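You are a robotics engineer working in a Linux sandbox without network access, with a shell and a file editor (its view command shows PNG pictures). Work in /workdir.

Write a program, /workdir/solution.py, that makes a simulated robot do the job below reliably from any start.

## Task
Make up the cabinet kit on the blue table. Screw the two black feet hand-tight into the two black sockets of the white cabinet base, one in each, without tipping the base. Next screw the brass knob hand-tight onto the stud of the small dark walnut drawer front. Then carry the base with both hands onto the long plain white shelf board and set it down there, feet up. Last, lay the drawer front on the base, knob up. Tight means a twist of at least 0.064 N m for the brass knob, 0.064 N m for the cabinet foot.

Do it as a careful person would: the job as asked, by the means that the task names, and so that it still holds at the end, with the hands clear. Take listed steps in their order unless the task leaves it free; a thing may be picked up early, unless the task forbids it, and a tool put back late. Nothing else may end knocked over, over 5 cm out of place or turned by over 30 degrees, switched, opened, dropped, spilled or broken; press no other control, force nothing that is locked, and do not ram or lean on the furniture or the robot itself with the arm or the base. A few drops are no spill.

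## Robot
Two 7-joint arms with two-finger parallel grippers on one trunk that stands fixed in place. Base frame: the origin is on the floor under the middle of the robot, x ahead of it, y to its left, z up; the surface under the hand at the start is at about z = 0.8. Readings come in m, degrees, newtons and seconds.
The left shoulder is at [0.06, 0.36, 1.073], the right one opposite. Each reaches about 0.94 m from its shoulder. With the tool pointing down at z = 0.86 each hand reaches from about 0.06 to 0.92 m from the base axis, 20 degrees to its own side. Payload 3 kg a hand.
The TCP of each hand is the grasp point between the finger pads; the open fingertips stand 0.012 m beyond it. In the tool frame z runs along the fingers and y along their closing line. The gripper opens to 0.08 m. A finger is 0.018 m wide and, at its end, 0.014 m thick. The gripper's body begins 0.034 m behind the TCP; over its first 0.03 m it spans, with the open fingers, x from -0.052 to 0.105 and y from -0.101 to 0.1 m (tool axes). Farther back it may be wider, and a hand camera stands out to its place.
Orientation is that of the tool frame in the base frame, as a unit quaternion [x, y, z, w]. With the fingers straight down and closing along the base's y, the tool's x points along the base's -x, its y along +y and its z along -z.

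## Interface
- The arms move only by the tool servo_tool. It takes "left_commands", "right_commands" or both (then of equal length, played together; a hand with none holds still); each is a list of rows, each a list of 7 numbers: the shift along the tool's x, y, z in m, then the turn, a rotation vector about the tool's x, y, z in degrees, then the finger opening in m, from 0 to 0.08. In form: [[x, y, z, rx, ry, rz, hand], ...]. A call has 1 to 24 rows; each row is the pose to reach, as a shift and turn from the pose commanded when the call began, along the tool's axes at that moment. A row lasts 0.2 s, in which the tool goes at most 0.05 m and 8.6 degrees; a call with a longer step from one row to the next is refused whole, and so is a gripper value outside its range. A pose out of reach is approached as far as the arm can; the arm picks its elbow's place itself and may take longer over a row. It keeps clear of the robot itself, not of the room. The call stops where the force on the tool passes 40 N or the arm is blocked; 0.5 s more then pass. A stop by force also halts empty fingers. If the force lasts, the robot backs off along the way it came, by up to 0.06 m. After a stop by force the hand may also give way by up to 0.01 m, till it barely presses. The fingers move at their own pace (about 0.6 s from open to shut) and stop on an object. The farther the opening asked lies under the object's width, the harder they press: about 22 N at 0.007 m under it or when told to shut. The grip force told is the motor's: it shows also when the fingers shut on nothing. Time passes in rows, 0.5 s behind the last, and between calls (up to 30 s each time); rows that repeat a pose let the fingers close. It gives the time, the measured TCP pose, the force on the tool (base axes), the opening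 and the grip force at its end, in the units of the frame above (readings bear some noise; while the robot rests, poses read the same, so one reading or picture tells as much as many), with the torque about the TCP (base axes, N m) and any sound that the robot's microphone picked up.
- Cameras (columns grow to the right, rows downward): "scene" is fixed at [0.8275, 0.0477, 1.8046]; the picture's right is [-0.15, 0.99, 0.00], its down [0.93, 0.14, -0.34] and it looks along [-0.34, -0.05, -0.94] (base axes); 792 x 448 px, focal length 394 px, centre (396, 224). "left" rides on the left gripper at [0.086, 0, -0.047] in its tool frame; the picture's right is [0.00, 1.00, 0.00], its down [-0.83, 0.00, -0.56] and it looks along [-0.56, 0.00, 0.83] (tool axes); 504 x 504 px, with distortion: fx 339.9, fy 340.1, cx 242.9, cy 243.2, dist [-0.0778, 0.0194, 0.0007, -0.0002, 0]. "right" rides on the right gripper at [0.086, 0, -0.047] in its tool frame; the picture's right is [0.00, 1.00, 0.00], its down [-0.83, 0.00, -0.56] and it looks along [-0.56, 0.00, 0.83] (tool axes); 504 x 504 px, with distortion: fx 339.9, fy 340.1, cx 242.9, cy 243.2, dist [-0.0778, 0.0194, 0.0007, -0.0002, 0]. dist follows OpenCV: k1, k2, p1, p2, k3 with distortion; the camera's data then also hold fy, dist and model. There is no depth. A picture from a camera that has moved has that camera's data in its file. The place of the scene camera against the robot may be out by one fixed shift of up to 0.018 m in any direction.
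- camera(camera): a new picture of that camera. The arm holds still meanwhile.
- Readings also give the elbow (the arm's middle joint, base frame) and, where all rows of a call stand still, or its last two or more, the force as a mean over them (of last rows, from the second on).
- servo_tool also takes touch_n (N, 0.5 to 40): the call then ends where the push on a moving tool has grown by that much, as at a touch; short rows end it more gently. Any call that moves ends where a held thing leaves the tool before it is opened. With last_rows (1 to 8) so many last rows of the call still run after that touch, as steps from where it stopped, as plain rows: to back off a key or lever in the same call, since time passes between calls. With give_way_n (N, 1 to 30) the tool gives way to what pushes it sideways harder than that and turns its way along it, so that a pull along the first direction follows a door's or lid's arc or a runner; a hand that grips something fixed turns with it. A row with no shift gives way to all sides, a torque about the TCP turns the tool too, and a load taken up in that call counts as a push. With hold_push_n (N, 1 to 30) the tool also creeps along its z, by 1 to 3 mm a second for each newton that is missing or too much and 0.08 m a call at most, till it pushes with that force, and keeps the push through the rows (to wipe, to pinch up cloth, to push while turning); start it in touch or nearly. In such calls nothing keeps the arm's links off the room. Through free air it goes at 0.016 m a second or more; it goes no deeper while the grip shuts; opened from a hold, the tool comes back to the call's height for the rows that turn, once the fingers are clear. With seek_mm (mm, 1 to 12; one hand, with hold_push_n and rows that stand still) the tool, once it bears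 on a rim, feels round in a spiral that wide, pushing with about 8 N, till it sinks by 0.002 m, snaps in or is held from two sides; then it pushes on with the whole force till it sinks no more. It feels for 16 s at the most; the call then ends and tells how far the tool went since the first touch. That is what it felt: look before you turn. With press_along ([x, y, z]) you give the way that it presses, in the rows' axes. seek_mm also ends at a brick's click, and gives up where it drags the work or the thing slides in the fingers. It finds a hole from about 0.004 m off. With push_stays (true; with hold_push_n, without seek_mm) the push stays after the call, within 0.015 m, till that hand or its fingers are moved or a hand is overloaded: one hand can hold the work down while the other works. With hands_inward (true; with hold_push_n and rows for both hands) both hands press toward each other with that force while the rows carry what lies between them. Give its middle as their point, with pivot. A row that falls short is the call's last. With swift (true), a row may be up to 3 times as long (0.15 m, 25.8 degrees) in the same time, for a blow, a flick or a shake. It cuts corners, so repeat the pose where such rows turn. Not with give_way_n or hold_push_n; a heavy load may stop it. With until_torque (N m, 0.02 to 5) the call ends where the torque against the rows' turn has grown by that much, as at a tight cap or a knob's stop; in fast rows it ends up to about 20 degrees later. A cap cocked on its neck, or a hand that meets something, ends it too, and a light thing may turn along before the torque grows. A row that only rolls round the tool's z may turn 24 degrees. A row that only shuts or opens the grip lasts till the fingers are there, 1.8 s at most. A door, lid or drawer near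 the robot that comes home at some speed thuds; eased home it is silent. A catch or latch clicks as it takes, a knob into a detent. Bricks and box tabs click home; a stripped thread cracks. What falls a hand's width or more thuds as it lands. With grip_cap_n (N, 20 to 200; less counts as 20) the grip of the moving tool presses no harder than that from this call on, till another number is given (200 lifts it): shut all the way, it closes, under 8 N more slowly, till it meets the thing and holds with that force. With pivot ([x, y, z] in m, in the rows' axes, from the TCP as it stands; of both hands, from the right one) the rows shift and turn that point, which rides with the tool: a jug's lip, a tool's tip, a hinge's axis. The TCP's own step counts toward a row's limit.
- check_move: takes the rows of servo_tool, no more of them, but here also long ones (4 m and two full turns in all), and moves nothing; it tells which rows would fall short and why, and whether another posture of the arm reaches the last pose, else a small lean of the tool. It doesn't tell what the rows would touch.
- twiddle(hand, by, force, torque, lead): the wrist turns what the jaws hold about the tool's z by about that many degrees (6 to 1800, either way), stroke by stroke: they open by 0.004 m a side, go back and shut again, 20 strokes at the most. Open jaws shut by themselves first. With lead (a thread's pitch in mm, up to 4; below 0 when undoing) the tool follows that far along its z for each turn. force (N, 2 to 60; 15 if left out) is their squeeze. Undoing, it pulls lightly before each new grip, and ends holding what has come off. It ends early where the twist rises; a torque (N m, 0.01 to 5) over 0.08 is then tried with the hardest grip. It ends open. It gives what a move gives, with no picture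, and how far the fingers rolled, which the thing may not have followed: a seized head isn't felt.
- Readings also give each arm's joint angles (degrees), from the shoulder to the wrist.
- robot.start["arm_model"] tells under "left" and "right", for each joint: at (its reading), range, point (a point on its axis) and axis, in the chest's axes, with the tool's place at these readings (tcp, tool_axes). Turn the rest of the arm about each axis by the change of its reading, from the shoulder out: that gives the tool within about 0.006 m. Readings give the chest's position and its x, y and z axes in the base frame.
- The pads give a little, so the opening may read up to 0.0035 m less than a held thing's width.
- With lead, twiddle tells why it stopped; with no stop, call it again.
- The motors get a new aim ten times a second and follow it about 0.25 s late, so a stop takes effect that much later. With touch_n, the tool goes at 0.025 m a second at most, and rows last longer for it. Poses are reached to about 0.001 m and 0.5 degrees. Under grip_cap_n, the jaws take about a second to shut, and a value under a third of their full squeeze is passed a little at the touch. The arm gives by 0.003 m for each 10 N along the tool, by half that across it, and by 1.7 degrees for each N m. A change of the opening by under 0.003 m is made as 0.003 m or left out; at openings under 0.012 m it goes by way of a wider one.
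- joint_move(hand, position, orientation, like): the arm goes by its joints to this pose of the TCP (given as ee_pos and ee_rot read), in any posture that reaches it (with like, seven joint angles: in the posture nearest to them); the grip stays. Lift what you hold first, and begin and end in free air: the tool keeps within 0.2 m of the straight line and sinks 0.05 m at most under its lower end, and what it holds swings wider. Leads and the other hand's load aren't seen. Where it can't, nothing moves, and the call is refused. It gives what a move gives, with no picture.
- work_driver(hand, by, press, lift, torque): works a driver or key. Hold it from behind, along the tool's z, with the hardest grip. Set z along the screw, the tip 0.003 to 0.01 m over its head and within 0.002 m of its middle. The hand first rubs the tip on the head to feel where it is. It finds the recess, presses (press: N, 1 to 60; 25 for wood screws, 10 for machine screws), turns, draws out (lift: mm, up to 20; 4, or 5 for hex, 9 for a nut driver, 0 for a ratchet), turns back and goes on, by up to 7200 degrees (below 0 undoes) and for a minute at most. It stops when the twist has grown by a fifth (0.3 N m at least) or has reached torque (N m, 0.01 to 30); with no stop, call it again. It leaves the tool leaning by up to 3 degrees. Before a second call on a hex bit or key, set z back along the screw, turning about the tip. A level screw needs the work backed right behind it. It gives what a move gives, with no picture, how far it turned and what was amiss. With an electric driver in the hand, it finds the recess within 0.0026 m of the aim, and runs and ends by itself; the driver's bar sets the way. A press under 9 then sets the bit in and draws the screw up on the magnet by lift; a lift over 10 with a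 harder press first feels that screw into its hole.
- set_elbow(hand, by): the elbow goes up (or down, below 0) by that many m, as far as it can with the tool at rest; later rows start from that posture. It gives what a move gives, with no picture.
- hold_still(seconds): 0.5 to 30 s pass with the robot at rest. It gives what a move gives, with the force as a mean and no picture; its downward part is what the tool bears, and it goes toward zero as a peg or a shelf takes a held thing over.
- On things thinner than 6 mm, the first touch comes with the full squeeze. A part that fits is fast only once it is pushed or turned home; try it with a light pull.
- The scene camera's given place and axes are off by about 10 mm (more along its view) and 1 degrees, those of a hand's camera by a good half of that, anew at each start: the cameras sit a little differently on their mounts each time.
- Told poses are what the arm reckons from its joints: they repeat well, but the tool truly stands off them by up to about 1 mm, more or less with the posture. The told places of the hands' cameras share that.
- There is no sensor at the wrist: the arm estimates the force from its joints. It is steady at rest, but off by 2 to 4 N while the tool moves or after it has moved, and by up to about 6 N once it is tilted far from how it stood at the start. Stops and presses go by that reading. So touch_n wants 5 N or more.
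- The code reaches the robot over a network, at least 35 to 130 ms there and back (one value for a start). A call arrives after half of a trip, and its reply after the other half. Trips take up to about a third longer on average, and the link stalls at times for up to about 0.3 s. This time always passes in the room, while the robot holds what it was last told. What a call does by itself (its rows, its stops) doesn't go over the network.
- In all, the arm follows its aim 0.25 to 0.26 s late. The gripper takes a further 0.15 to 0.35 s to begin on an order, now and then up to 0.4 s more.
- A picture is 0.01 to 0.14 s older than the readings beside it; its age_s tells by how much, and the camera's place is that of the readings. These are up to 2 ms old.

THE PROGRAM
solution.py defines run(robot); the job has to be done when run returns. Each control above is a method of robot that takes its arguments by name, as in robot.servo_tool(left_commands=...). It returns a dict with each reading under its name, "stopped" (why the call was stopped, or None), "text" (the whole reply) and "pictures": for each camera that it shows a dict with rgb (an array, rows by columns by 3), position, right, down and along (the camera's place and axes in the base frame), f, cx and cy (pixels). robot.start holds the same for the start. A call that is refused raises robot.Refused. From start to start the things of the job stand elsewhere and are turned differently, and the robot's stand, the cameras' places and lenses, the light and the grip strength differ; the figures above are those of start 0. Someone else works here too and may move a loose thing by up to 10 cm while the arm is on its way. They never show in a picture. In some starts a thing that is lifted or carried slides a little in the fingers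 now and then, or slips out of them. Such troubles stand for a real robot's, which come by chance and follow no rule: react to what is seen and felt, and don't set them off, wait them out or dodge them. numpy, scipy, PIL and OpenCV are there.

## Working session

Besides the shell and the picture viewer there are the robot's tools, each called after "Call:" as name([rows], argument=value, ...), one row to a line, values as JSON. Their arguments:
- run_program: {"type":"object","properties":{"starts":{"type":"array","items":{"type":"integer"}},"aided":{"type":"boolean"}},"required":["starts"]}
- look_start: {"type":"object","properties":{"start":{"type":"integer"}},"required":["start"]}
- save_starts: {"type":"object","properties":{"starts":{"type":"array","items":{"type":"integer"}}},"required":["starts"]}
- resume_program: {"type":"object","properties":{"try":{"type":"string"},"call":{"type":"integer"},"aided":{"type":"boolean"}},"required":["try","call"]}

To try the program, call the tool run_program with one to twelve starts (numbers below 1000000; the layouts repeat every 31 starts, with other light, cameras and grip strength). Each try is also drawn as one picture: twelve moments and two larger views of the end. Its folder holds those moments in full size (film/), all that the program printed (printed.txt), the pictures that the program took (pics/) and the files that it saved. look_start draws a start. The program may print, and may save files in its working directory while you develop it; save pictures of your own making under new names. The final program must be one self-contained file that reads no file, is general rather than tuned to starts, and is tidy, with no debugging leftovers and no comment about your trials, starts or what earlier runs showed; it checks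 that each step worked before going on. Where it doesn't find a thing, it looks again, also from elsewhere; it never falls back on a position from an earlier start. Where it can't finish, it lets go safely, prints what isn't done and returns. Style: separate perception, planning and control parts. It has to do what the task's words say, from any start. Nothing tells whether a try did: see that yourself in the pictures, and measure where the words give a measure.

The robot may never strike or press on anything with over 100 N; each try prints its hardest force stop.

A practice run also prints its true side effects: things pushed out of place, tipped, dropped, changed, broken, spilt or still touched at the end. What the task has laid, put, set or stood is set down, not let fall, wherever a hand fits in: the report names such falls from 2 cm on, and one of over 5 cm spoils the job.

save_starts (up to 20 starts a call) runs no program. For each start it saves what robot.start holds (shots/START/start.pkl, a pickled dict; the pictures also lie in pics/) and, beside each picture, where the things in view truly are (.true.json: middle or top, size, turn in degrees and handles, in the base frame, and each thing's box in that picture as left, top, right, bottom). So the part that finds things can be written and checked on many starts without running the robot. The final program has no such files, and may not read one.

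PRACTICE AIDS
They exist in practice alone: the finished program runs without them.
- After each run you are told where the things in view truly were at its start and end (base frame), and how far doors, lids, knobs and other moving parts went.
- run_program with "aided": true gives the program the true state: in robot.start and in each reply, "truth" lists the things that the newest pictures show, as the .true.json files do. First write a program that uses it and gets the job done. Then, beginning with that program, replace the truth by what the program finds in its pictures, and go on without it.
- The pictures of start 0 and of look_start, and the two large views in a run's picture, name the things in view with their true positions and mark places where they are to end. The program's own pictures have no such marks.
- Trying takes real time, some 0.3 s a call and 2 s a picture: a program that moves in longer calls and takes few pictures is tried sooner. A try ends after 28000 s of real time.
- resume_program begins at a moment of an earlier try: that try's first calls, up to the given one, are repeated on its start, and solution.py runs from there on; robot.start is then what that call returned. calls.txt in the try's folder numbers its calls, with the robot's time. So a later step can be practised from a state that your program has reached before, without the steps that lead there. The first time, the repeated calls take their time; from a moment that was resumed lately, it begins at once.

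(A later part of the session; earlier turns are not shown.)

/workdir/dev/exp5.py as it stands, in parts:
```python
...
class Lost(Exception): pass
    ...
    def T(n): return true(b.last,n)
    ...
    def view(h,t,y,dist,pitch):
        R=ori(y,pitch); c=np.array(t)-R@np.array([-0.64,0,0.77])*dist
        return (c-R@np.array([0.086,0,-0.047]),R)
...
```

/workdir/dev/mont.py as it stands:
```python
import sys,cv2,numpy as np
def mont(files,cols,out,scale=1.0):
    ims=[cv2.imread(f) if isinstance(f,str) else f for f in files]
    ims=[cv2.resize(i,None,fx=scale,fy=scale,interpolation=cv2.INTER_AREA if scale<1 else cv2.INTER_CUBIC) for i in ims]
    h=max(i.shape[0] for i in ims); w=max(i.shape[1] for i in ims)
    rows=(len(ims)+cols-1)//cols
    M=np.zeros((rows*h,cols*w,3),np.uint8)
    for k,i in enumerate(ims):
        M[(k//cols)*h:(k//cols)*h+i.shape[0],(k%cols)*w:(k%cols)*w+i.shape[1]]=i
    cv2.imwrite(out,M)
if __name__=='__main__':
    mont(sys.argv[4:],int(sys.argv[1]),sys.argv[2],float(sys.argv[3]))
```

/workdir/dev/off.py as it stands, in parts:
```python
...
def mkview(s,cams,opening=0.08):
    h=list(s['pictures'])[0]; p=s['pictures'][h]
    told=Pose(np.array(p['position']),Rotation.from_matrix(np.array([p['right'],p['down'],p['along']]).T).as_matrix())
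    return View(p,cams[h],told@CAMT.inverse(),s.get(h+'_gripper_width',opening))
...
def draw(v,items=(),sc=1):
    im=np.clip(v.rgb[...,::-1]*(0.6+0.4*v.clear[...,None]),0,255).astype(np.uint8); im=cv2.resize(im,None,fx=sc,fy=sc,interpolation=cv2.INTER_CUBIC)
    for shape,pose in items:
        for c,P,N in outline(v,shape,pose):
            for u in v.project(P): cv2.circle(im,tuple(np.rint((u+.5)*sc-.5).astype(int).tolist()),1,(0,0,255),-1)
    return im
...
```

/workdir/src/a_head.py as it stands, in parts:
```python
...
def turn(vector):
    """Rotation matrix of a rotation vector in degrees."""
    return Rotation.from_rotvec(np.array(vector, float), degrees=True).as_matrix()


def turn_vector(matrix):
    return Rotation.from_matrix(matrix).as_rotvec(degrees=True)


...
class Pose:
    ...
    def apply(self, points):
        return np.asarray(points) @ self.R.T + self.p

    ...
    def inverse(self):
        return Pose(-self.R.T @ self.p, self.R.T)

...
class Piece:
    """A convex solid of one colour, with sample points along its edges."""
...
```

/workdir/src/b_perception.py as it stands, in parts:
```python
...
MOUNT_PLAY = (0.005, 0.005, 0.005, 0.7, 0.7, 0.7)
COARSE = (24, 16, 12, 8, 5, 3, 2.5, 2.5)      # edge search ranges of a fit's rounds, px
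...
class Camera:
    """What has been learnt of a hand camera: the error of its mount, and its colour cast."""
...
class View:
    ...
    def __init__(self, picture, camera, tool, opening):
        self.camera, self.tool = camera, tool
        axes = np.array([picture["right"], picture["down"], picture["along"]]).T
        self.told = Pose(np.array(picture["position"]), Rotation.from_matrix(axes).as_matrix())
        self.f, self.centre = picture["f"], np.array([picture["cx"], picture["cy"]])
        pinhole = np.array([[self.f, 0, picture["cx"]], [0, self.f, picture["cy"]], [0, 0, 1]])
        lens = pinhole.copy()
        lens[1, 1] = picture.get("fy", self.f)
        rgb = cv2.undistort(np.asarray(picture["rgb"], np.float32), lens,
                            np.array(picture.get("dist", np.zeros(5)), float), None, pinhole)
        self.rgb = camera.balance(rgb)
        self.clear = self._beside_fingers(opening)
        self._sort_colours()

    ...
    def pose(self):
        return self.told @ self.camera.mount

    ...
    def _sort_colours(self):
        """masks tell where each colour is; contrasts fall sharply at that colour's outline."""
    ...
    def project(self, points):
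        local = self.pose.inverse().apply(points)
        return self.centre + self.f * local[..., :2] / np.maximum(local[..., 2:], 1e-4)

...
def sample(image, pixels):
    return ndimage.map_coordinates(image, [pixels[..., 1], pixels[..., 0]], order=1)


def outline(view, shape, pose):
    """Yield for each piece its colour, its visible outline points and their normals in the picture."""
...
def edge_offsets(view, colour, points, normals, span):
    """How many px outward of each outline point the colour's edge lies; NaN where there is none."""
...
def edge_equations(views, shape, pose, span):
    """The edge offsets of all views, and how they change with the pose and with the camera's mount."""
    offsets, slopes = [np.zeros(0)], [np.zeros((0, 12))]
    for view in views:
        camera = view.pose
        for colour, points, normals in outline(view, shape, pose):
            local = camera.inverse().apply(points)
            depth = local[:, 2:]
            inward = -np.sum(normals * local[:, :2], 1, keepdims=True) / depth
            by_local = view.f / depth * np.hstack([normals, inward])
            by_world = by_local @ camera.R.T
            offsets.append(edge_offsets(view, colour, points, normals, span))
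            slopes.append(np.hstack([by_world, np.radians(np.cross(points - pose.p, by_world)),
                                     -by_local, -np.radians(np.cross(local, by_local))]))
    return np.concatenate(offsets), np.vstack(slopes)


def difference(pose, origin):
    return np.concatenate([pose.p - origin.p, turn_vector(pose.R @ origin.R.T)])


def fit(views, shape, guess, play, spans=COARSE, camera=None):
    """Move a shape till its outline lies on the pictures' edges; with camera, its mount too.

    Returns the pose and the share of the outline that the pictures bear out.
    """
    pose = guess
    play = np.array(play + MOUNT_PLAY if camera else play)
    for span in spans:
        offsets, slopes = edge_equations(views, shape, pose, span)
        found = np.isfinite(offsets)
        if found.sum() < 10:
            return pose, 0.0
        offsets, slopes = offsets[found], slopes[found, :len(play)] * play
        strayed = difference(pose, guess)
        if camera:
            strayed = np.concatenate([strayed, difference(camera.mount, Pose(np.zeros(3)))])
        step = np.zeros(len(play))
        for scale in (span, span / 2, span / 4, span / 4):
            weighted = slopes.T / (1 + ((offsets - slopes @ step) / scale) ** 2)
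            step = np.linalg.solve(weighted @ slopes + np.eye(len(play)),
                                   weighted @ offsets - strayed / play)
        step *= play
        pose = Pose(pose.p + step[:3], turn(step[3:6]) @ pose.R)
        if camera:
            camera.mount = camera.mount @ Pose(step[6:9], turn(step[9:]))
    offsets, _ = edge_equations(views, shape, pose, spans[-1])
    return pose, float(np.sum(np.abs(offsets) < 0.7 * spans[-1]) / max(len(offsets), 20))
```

View /workdir/dev/m.png

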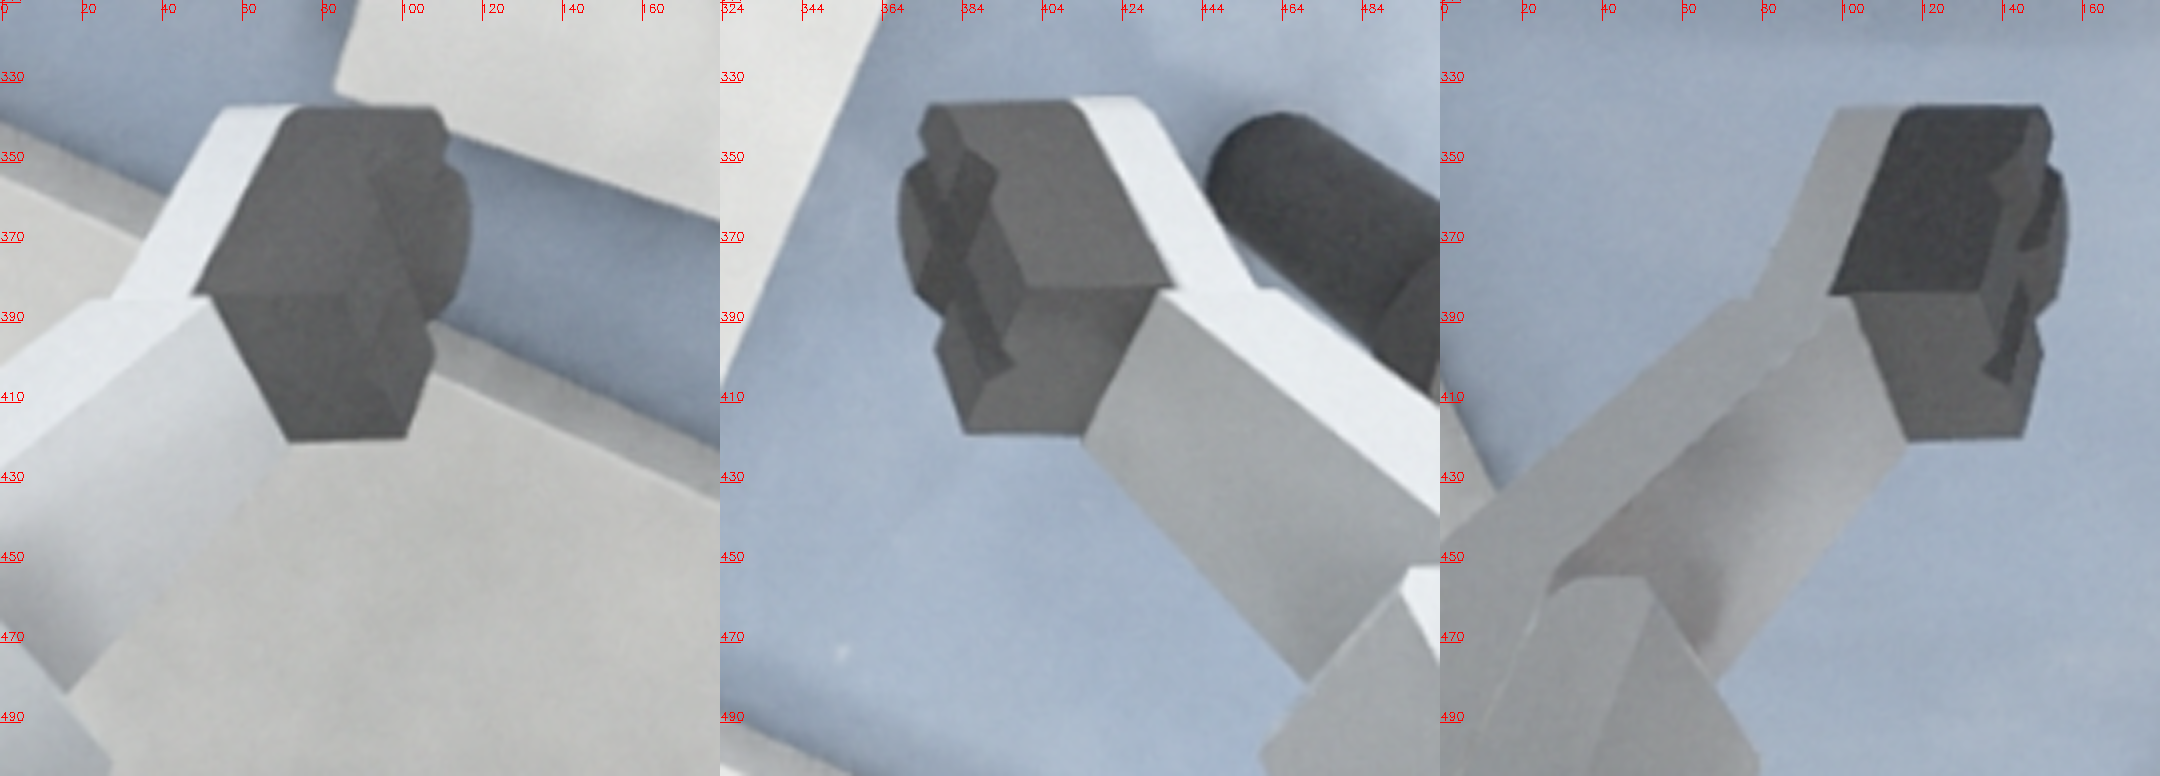

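```bash
cd /workdir/dev && cat > t5.py <<'E'
from off import *
def pads(x=0.00875,y0=0.04,y1=0.0515,z0=-0.0058,z1=0.0122):
    return [Piece(list(product((-x,x),(s*y0,s*y1),(z0,z1))),'black',0.001) for s in (-1,1)]
PADS=pads()
FIXED=(1e-6,)*3+(1e-4,)*3
def cal(v):
    v.clear[:]=1; v.clear[-10:]=0; v._sort_colours(); v.masks['black']=(v.rgb[...,1]<90).astype(np.float32)
    v.contrasts['black']=-100*np.log(cv2.GaussianBlur(v.rgb[...,2],(0,0),0.8)+10)
    p,q=fit([v],PADS,v.tool,FIXED,(30,)+COARSE,v.camera); m=v.camera.mount
    return np.r_[m.p*1000,turn_vector(m.R),q]
out=[];ims=[];O=[]
for n in range(31):
    s=pickle.load(open(f'/workdir/shots/{n}/start.pkl','rb'))
    for h in HANDS:
        c=Camera(); c.gains=np.ones(3,np.float32)
        v=mkview({'pictures':{h:s['pictures'][h]}},{h:c}); r=cal(v); out.append(r)
        if n<4: ims.append(draw(v,[(PADS,v.tool)],2)[600:940])
out=np.array(out); print(out[:8].round(2)); print(np.sort(out[:,6]).round(2)); ok=out[:,6]>0.5
print(out[ok].mean(0),out[ok].std(0),np.abs(out[ok]).max(0))
mont(ims,2,'/workdir/dev/m.png',0.9)
E
python3 t5.py
```

```text
[[ -0.36   1.07  -8.02  -0.09   0.08  -0.06   0.36]
 [  0.97  -1.01  -6.76   0.13  -0.21  -1.24   0.37]
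 [  0.08   2.63 -11.38  -0.21  -0.77  -1.39   0.39]
 [  2.63   0.31   0.44   0.76  -2.61  -5.32   0.23]
 [ -6.78  -5.41 -11.06  -0.09  -0.36  -0.13   0.36]
 [  1.08  -1.23   0.31   0.23   0.64   0.74   0.35]
 [  2.24  -3.76 -10.83  -0.04   0.93   1.27   0.15]
 [  4.83  -6.42  -2.25   0.43  -1.04  -2.02   0.3 ]]
[0.13 0.15 0.23 0.23 0.23 0.25 0.27 0.28 0.3  0.3  0.3  0.3  0.31 0.31 0.31 0.32 0.33 0.34 0.34 0.34 0.34 0.35 0.35 0.35 0.35 0.35 0.35 0.35 0.35 0.35 0.35 0.35 0.36
 0.36 0.36 0.36 0.36 0.36 0.36 0.36 0.36 0.36 0.36 0.36 0.36 0.37 0.37 0.37 0.37 0.38 0.38 0.38 0.38 0.38 0.39 0.39 0.39 0.4  0.41 0.42 0.43 0.45]/workdir/dev/t5.py:19: RuntimeWarning: Mean of empty slice.
  print(out[ok].mean(0),out[ok].std(0),np.abs(out[ok]).max(0))
numpy/_core/_methods.py:136: RuntimeWarning: invalid value encountered in divide
  ret = um.true_divide(
numpy/_core/_methods.py:222: RuntimeWarning: Degrees of freedom <= 0 for slice
  ret = _var(a, axis=axis, dtype=dtype, out=out, ddof=ddof,
numpy/_core/_methods.py:180: RuntimeWarning: invalid value encountered in divide
  arrmean = um.true_divide(arrmean, div, out=arrmean,
numpy/_core/_methods.py:211: RuntimeWarning: invalid value encountered in divide
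  ret = um.true_divide(
Traceback (most recent call last):
  File "/workdir/dev/t5.py", line 19, in <module>
    print(out[ok].mean(0),out[ok].std(0),np.abs(out[ok]).max(0))
                                         ~~~~~~~~~~~~~~~~~~~^^^
ValueError: zero-size array to reduction operation maximum which has no identity
```

View /workdir/dev/m.png

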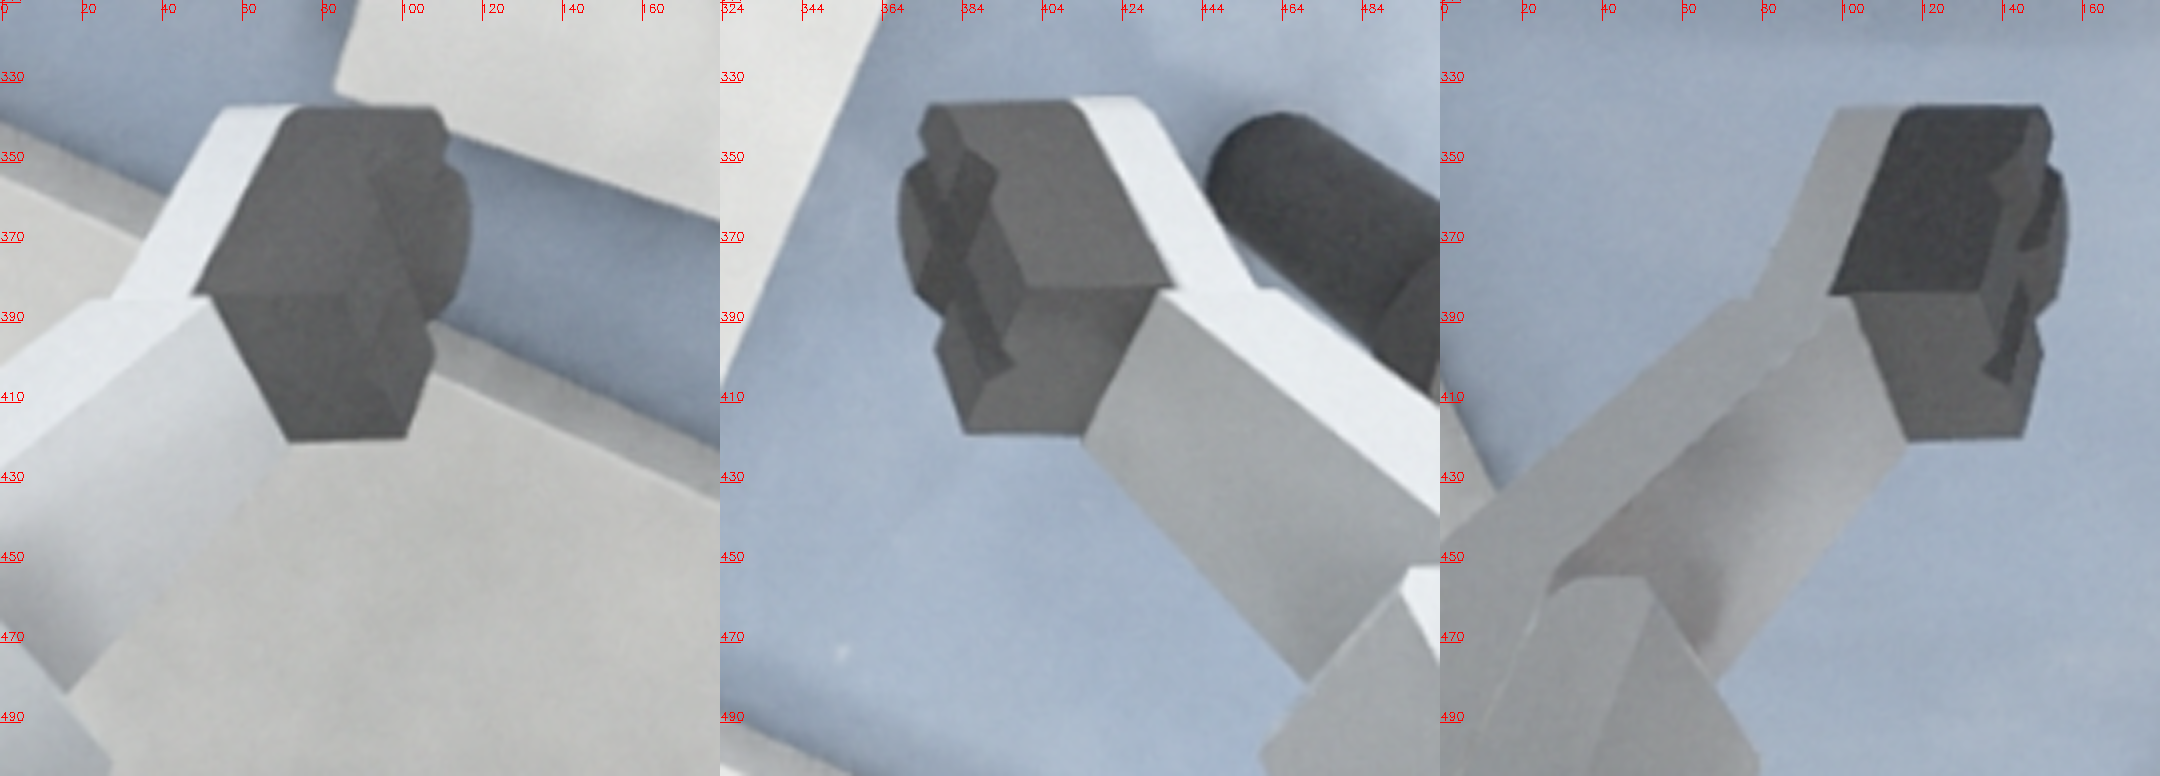

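```bash
cd /workdir/dev && sed -i 's/ok=out\[:,6\]>0.5/ok=out[:,6]>0.3/' t5.py && rm m.png && python3 t5.py | tail -3
```

```text
[0.13 0.15 0.23 0.23 0.23 0.25 0.27 0.28 0.3  0.3  0.3  0.3  0.31 0.31 0.31 0.32 0.33 0.34 0.34 0.34 0.34 0.35 0.35 0.35 0.35 0.35 0.35 0.35 0.35 0.35 0.35 0.35 0.36
 0.36 0.36 0.36 0.36 0.36 0.36 0.36 0.36 0.36 0.36 0.36 0.36 0.37 0.37 0.37 0.37 0.38 0.38 0.38 0.38 0.38 0.39 0.39 0.39 0.4  0.41 0.42 0.43 0.45]
[ 0.3496 -2.8751 -6.6121  0.0106 -0.0793 -0.366   0.361 ] [3.0951 4.4078 5.296  0.2702 0.4841 0.7778 0.0289] [ 8.6349 17.4499 19.3066  0.5986  1.424   1.7793  0.4468]
```

View /workdir/dev/m.png

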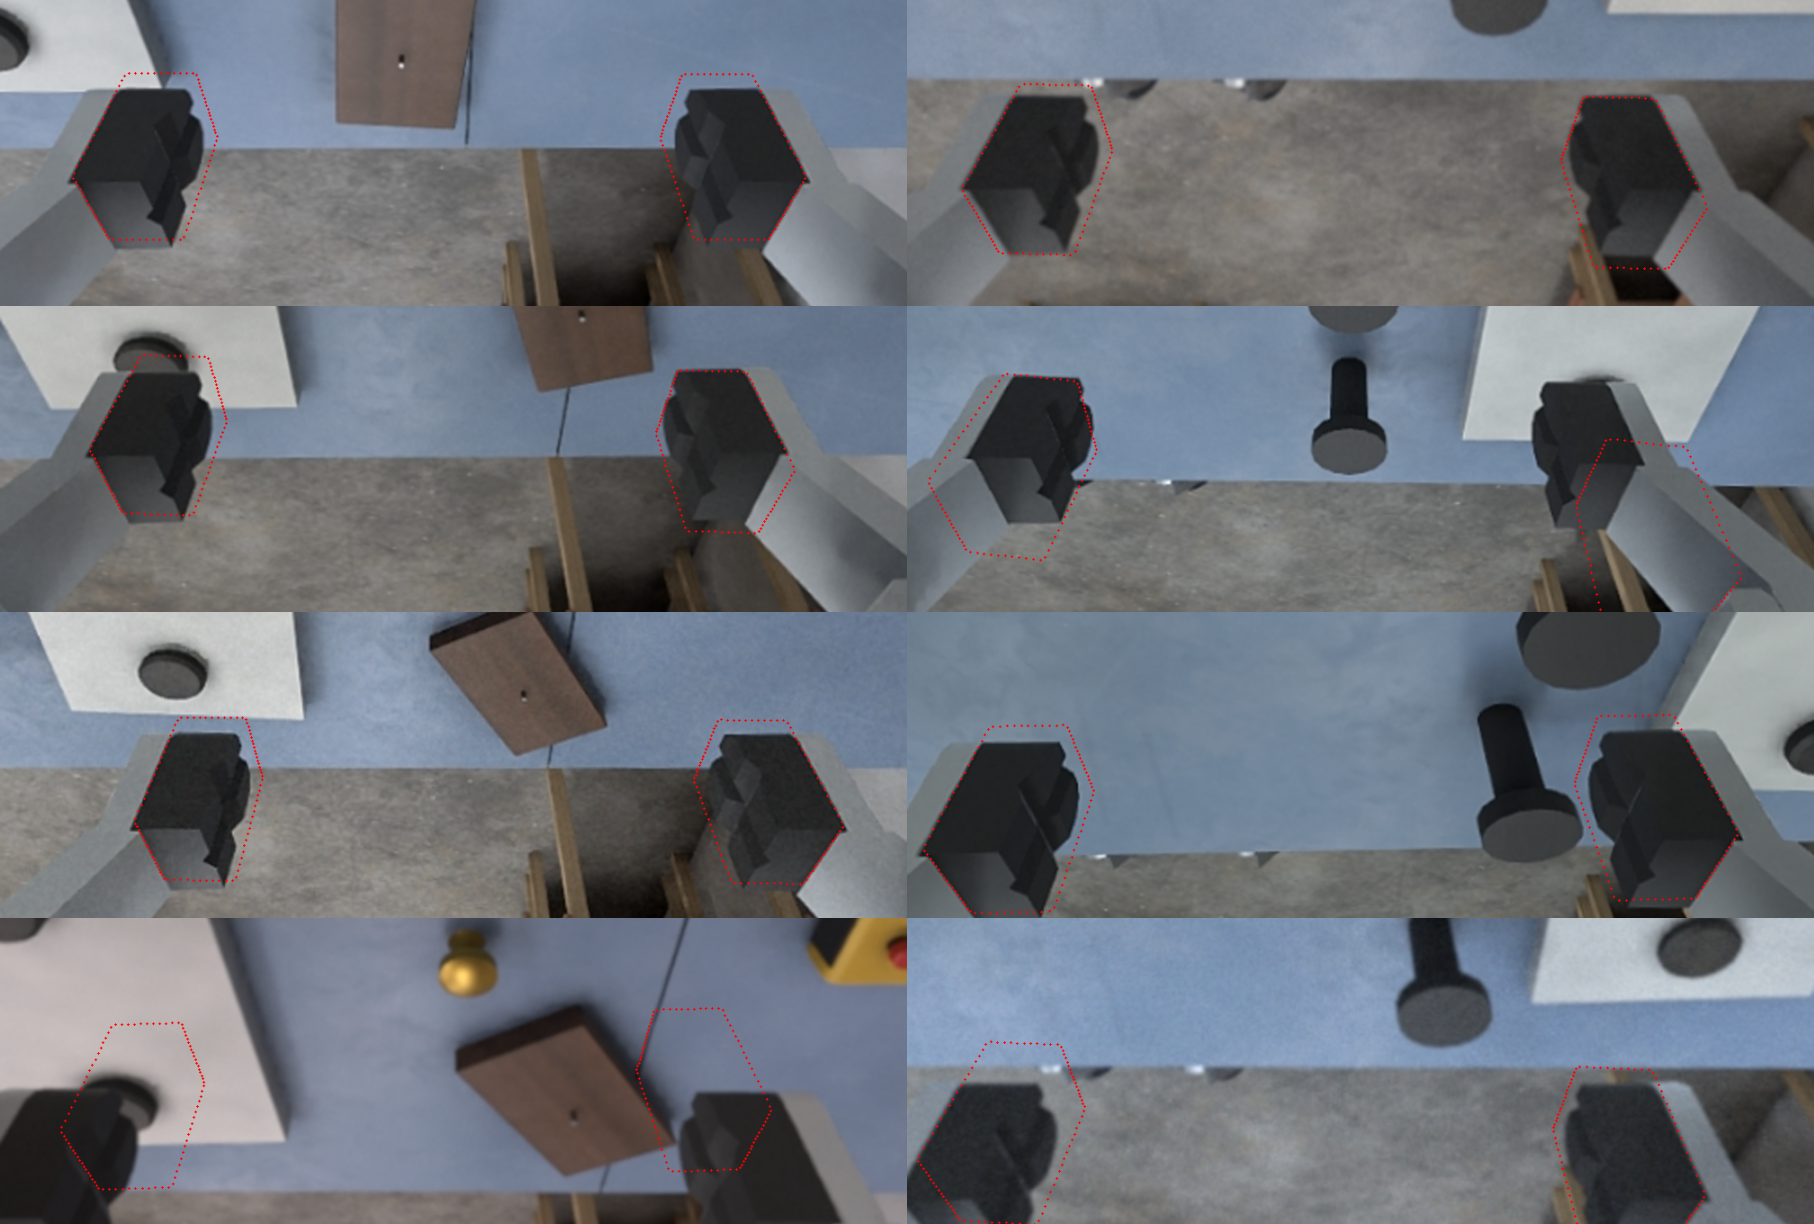

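```bash
cd /workdir && python3 - <<'E'
s=open('src/b_perception.py').read()
s=s.replace("return self.told @ self.camera.mount","return self.tool @ self.camera.mount @ self.told")
s=s.replace("""        self.told = Pose(np.array(picture["position"]), Rotation.from_matrix(axes).as_matrix())
""","""        told = Pose(np.array(picture["position"]), Rotation.from_matrix(axes).as_matrix())
        self.told = tool.inverse() @ told
""")
s=s.replace("""            slopes.append(np.hstack([by_world, np.radians(np.cross(points - pose.p, by_world)),
                                     -by_local, -np.radians(np.cross(local, by_local))]))
""","""            by_turn, by_swing = (np.radians(np.cross(points - centre, by_world))
                                 for centre in (pose.p, view.tool.p))
            slopes.append(np.hstack([by_world, by_turn,
                                     -by_world @ view.tool.R, -by_swing @ view.tool.R]))
""")
s=s.replace("def fit(views, shape, guess, play, spans=COARSE, camera=None):","def fit(views, shape, guess, play, spans=COARSE, mount_play=()):")
s=s.replace("""    pose = guess
    play = np.array(play + MOUNT_PLAY if camera else play)
""","""    pose, camera = guess, views[0].camera
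    mount_guess, play = camera.mount, np.array(play + mount_play)
""")
s=s.replace("""        strayed = difference(pose, guess)
        if camera:
            strayed = np.concatenate([strayed, difference(camera.mount, Pose(np.zeros(3)))])
""","""        strayed = np.append(difference(pose, guess), difference(camera.mount, mount_guess))[:len(play)]
""")
s=s.replace("""        pose = Pose(pose.p + step[:3], turn(step[3:6]) @ pose.R)
        if camera:
            camera.mount = camera.mount @ Pose(step[6:9], turn(step[9:]))
""","""        pose = stepped(pose, step[:6])
        if mount_play:
            camera.mount = stepped(camera.mount, step[6:])
""")
s=s.replace("def fit(","def stepped(pose, step):\n    return Pose(pose.p + step[:3], turn(step[3:]) @ pose.R)\n\n\ndef fit(")
open('src/b_perception.py','w').write(s)
E
cd dev && cat > t5.py <<'E'
from off import *
def pads(x=0.0085,y0=0.04,y1=0.05,z0=-0.0045,z1=0.012):
    return [Piece(list(product((-x,x),(s*y0,s*y1),(z0,z1))),'black',0.001) for s in (-1,1)]
PADS=pads()
FIXED=(1e-6,)*3+(1e-4,)*3
def cal(v):
    v.clear[:]=1; v._sort_colours(); v.masks['black']=(v.rgb[...,1]<90).astype(np.float32)
    v.contrasts['black']=-100*np.log(cv2.GaussianBlur(v.rgb[...,2],(0,0),0.8)+10)
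    P,N=(np.vstack(a) for a in list(zip(*outline(v,PADS,v.tool)))[1:])
    g=np.arange(-0.02,0.0201,0.001); sh=np.array(list(product(g,g[4:-4],g)))
    soft=cv2.GaussianBlur(v.contrasts['black'],(0,0),2); P=P[::3];N=N[::3]
    u=v.project(P-(sh@v.tool.R.T)[:,None])
    sc=np.clip(sample(soft,u-4*N)-sample(soft,u+4*N),-60,60).sum(1)
    v.camera.mount=Pose(sh[sc.argmax()])
    p,q=fit([v],PADS,v.tool,FIXED,(5,3,2.5,2.5,2.5),(0.01,)*3+(0.02,0.02,0.02)); m=v.camera.mount
    p,q=fit([v],PADS,v.tool,FIXED,(3,2.5,2.5,2.5),(0.01,)*3+(0.3,0.02,0.3)); m=v.camera.mount
    return np.r_[m.p*1000,turn_vector(m.R),q]
out=[];ims=[];O={};C=[]
for n in range(31):
    s=pickle.load(open(f'/workdir/shots/{n}/start.pkl','rb'))
    for h in HANDS:
        c=Camera(); c.gains=np.ones(3,np.float32)
        C.append(Rotation.from_quat(s[h+'_ee_rot']).as_matrix().T@(s['pictures'][h]['position']-s[h+'_ee_pos']))
        v=mkview({'pictures':{h:s['pictures'][h]}},{h:c}); r=cal(v); out.append(r)
        if n<4: ims.append(draw(v,[(PADS,v.tool)],2)[620:1000])
        for c,P,N in outline(v,PADS,v.tool):
            for L,o in zip(v.tool.inverse().apply(P),edge_offsets(v,c,P,N,7)): O.setdefault(tuple((np.round(L*[1,np.sign(L[1]),1]*1000,1)+0).tolist()),[]).append(o)
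out=np.array(out); print(out[:8].round(2)); print(np.sort(out[:,6]).round(2)); ok=out[:,6]>0.3
print(out[ok].mean(0),out[ok].std(0),np.abs(out[ok]).max(0)); print(np.mean(C,0),np.std(C,0))
print([(k,float(np.nanmedian(O[k]).round(1))) for k in list(O)[::3]])
mont(ims,2,'/workdir/dev/m.png',0.7)
E
rm m.png; time python3 t5.py
```

```text
[[ 0.9  -0.11 -4.59  0.01 -0.   -0.04  0.5 ]
 [ 2.08  1.91 -4.25 -0.04 -0.   -0.02  0.48]
 [ 1.35  0.09 -8.24  0.17  0.   -0.19  0.49]
 [ 4.9   6.05 -9.78  0.37  0.   -0.22  0.6 ]
 [ 7.67 -7.16 -3.47  0.22 -0.   -0.17  0.53]
 [-1.52  1.39  4.62 -0.01  0.    0.09  0.51]
 [ 7.33 -0.14  7.85  0.01 -0.   -0.03  0.34]
 [ 4.09  5.42  6.89 -0.18  0.    0.02  0.49]]
[0.34 0.36 0.39 0.39 0.4  0.41 0.45 0.46 0.46 0.46 0.47 0.47 0.47 0.47 0.48 0.48 0.48 0.48 0.48 0.48 0.49 0.49 0.49 0.49 0.49 0.49 0.49 0.49 0.49 0.5  0.5  0.5  0.5
 0.5  0.51 0.51 0.51 0.51 0.51 0.51 0.51 0.51 0.52 0.53 0.53 0.53 0.53 0.54 0.55 0.55 0.55 0.56 0.56 0.56 0.56 0.56 0.57 0.58 0.59 0.59 0.6  0.6 ]
[ 2.325   0.9083 -0.1331 -0.0109  0.0001 -0.015   0.5006] [5.1649 3.8117 5.9738 0.2256 0.0006 0.0987 0.0538] [17.3991 10.3298 19.5626  0.4781  0.0019  0.2537  0.5988]
[ 0.0858  0.     -0.0478] [0.0003 0.0003 0.0003]
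[((-8.5, 40.5, -4.5), 1.1), ((-8.5, 43.5, -4.5), 3.6), ((-8.5, 46.5, -4.5), 4.0), ((-8.5, 49.5, -4.5), 2.3), ((-6.0, 50.0, -4.5), -0.2), ((-3.0, 50.0, -4.5), -0.3), ((0.0, 50.0, -4.5), -0.2), ((3.0, 50.0, -4.5), -0.2), ((6.0, 50.0, -4.5), -0.3), ((-8.5, 40.0, -4.0), -1.0), ((-8.5, 40.0, -0.9), -1.0), ((-8.5, 40.0, 2.2), -4.5), ((-8.5, 40.0, 5.3), -1.9), ((-8.5, 40.0, 8.4), -1.4), ((-8.5, 40.0, 11.5), -3.2), ((-6.0, 40.0, 12.0), -1.8), ((-3.0, 40.0, 12.0), -0.9), ((0.0, 40.0, 12.0), -3.3), ((3.0, 40.0, 12.0), -1.1), ((6.0, 40.0, 12.0), -1.7), ((8.5, 50.0, -4.0), -0.0), ((8.5, 50.0, -0.9), -0.0), ((8.5, 50.0, 2.2), -0.0), ((8.5, 50.0, 5.3), -0.1), ((8.5, 50.0, 8.4), -0.2), ((8.5, 50.0, 11.5), -4.0), ((8.5, 42.5, 12.0), -5.8), ((8.5, 45.5, 12.0), -5.7), ((8.5, 48.5, 12.0), -5.6)]
real	0m18.053s
user	0m16.135s
sys	0m2.244s
```

View /workdir/dev/m.png

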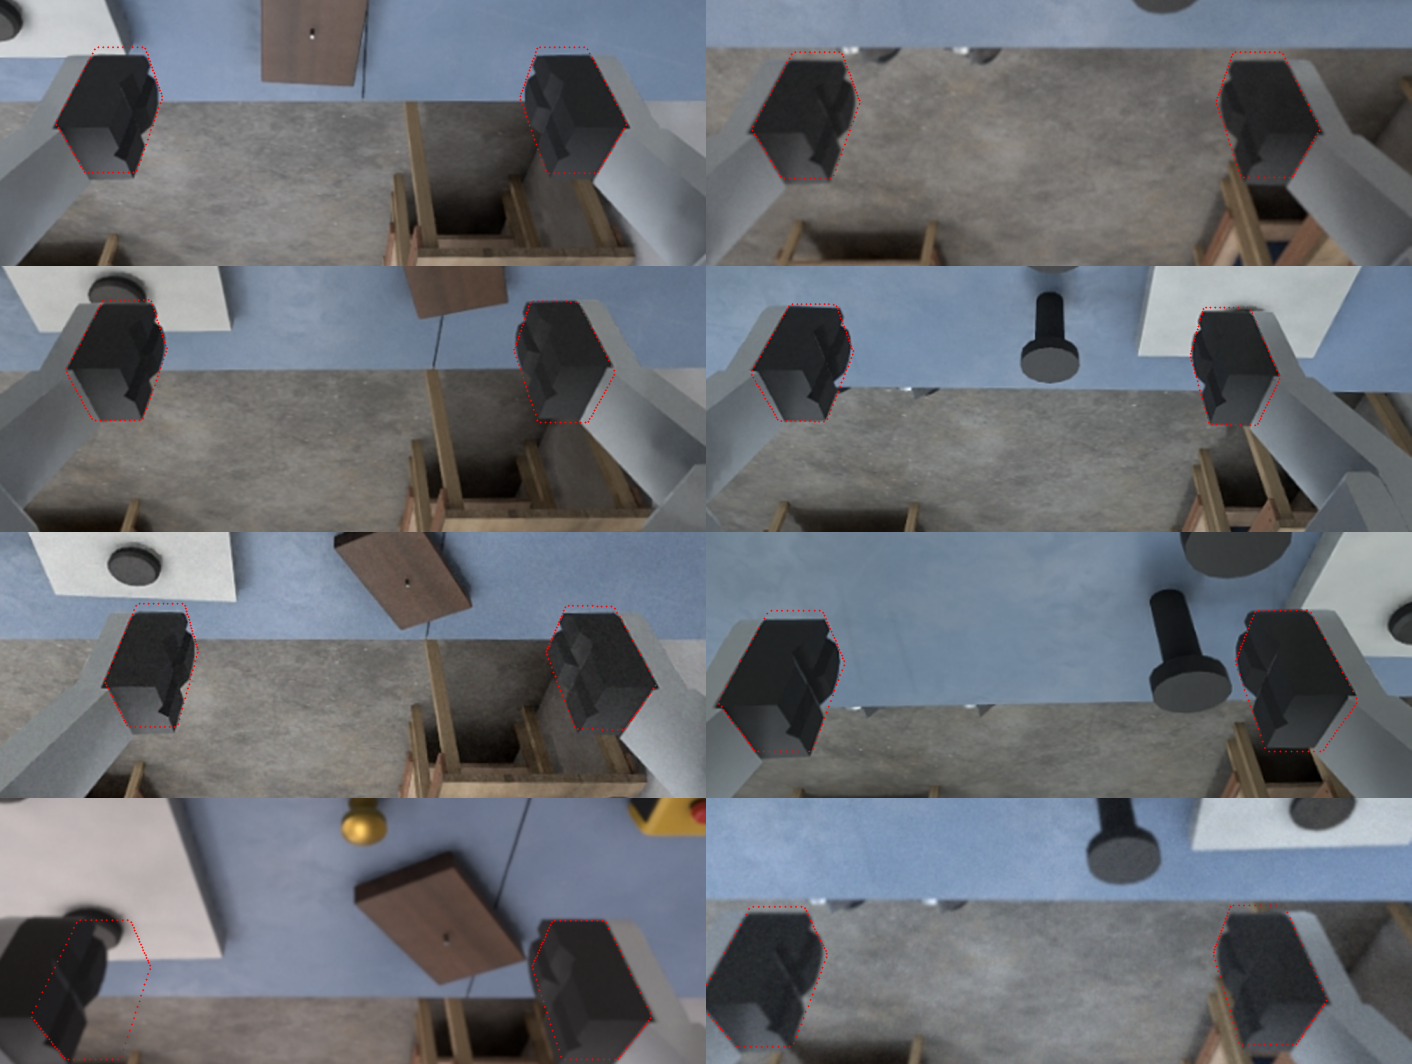

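```bash
cd /workdir/dev && python3 - <<'E'
s=open('t5.py').read()
a=s.index('def pads'); b=s.index('PADS=')
s=s[:a]+'''def pads(w=0.08):
    return [Piece(list(product(x,s*(w/2+np.array(y)),(-0.0042,0.012))),'black',0.001) for s in (-1,1) for x,y in (((-0.0084,0.0083),(0.0002,0.0084)),((0.008,0.0084),(0.001,0.0099)))]
'''+s[b:]
s=s.replace("g=np.arange(-0.02,0.0201,0.001)","g=np.arange(-0.024,0.0241,0.0012)")
open('t5.py','w').write(s)
E
rm m.png; time python3 t5.py
```

```text
[[ 0.98 -0.07 -2.78  0.06 -0.    0.01  0.68]
 [ 2.    1.94 -2.43  0.11 -0.   -0.13  0.77]
 [ 1.3   0.15 -8.05 -0.06 -0.    0.02  0.72]
 [ 4.8   6.08 -9.29  0.36  0.   -0.22  0.79]
 [ 7.73 -7.04 -1.68  0.12 -0.    0.03  0.71]
 [-1.62  1.54  5.36 -0.77  0.    0.43  0.78]
 [ 3.59  1.96  7.91  0.07  0.    0.    0.34]
 [ 4.01  5.34  8.37 -0.1  -0.   -0.14  0.66]]
[0.32 0.34 0.52 0.57 0.58 0.59 0.61 0.62 0.62 0.62 0.64 0.66 0.67 0.67 0.68 0.68 0.68 0.69 0.7  0.71 0.71 0.71 0.71 0.72 0.72 0.72 0.72 0.73 0.74 0.74 0.74 0.74 0.74
 0.74 0.74 0.74 0.74 0.74 0.75 0.75 0.75 0.75 0.76 0.76 0.77 0.77 0.77 0.78 0.78 0.78 0.78 0.78 0.78 0.78 0.79 0.79 0.79 0.79 0.79 0.8  0.81 0.81]
[ 2.1787  0.947   1.1136  0.0028 -0.0004  0.0043  0.7095] [5.0905 3.8126 5.8745 0.27   0.0009 0.1878 0.0946] [17.1639 10.3288 19.5131  0.7743  0.0028  0.4943  0.8105]
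[ 0.0858  0.     -0.0478] [0.0003 0.0003 0.0003]
[((-8.4, 40.7, -4.2), -1.4), ((-8.4, 43.8, -4.2), -0.7), ((-8.4, 46.9, -4.2), -0.5), ((-6.9, 48.4, -4.2), -0.1), ((-4.0, 48.4, -4.2), -0.1), ((-1.0, 48.4, -4.2), -0.1), ((1.9, 48.4, -4.2), -0.1), ((4.9, 48.4, -4.2), -0.1), ((7.8, 48.4, -4.2), -0.2), ((-8.4, 40.2, -1.7), -0.1), ((-8.4, 40.2, 1.4), -0.2), ((-8.4, 40.2, 4.4), -5.0), ((-8.4, 40.2, 7.4), -0.3), ((-8.4, 40.2, 10.5), -0.7), ((-6.9, 40.2, 12.0), -0.2), ((-4.0, 40.2, 12.0), 2.2), ((-1.0, 40.2, 12.0), 2.8), ((1.9, 40.2, 12.0), 0.2), ((4.9, 40.2, 12.0), 3.0), ((7.8, 40.2, 12.0), 1.8), ((8.3, 42.8, 12.0), -0.5), ((8.3, 45.8, 12.0), -0.3), ((8.0, 48.4, -4.2), -0.6), ((8.2, 41.0, 12.0), -0.2), ((8.4, 49.9, -1.7), 0.4), ((8.4, 49.9, 1.4), 0.4), ((8.4, 49.9, 4.4), 0.3), ((8.4, 49.9, 7.4), 0.3), ((8.4, 49.9, 10.5), 0.1), ((8.4, 42.5, 12.0), -0.8), ((8.4, 45.5, 12.0), -0.6), ((8.4, 48.4, 12.0), -0.5)]
real	0m21.004s
user	0m18.753s
sys	0m2.577s
```

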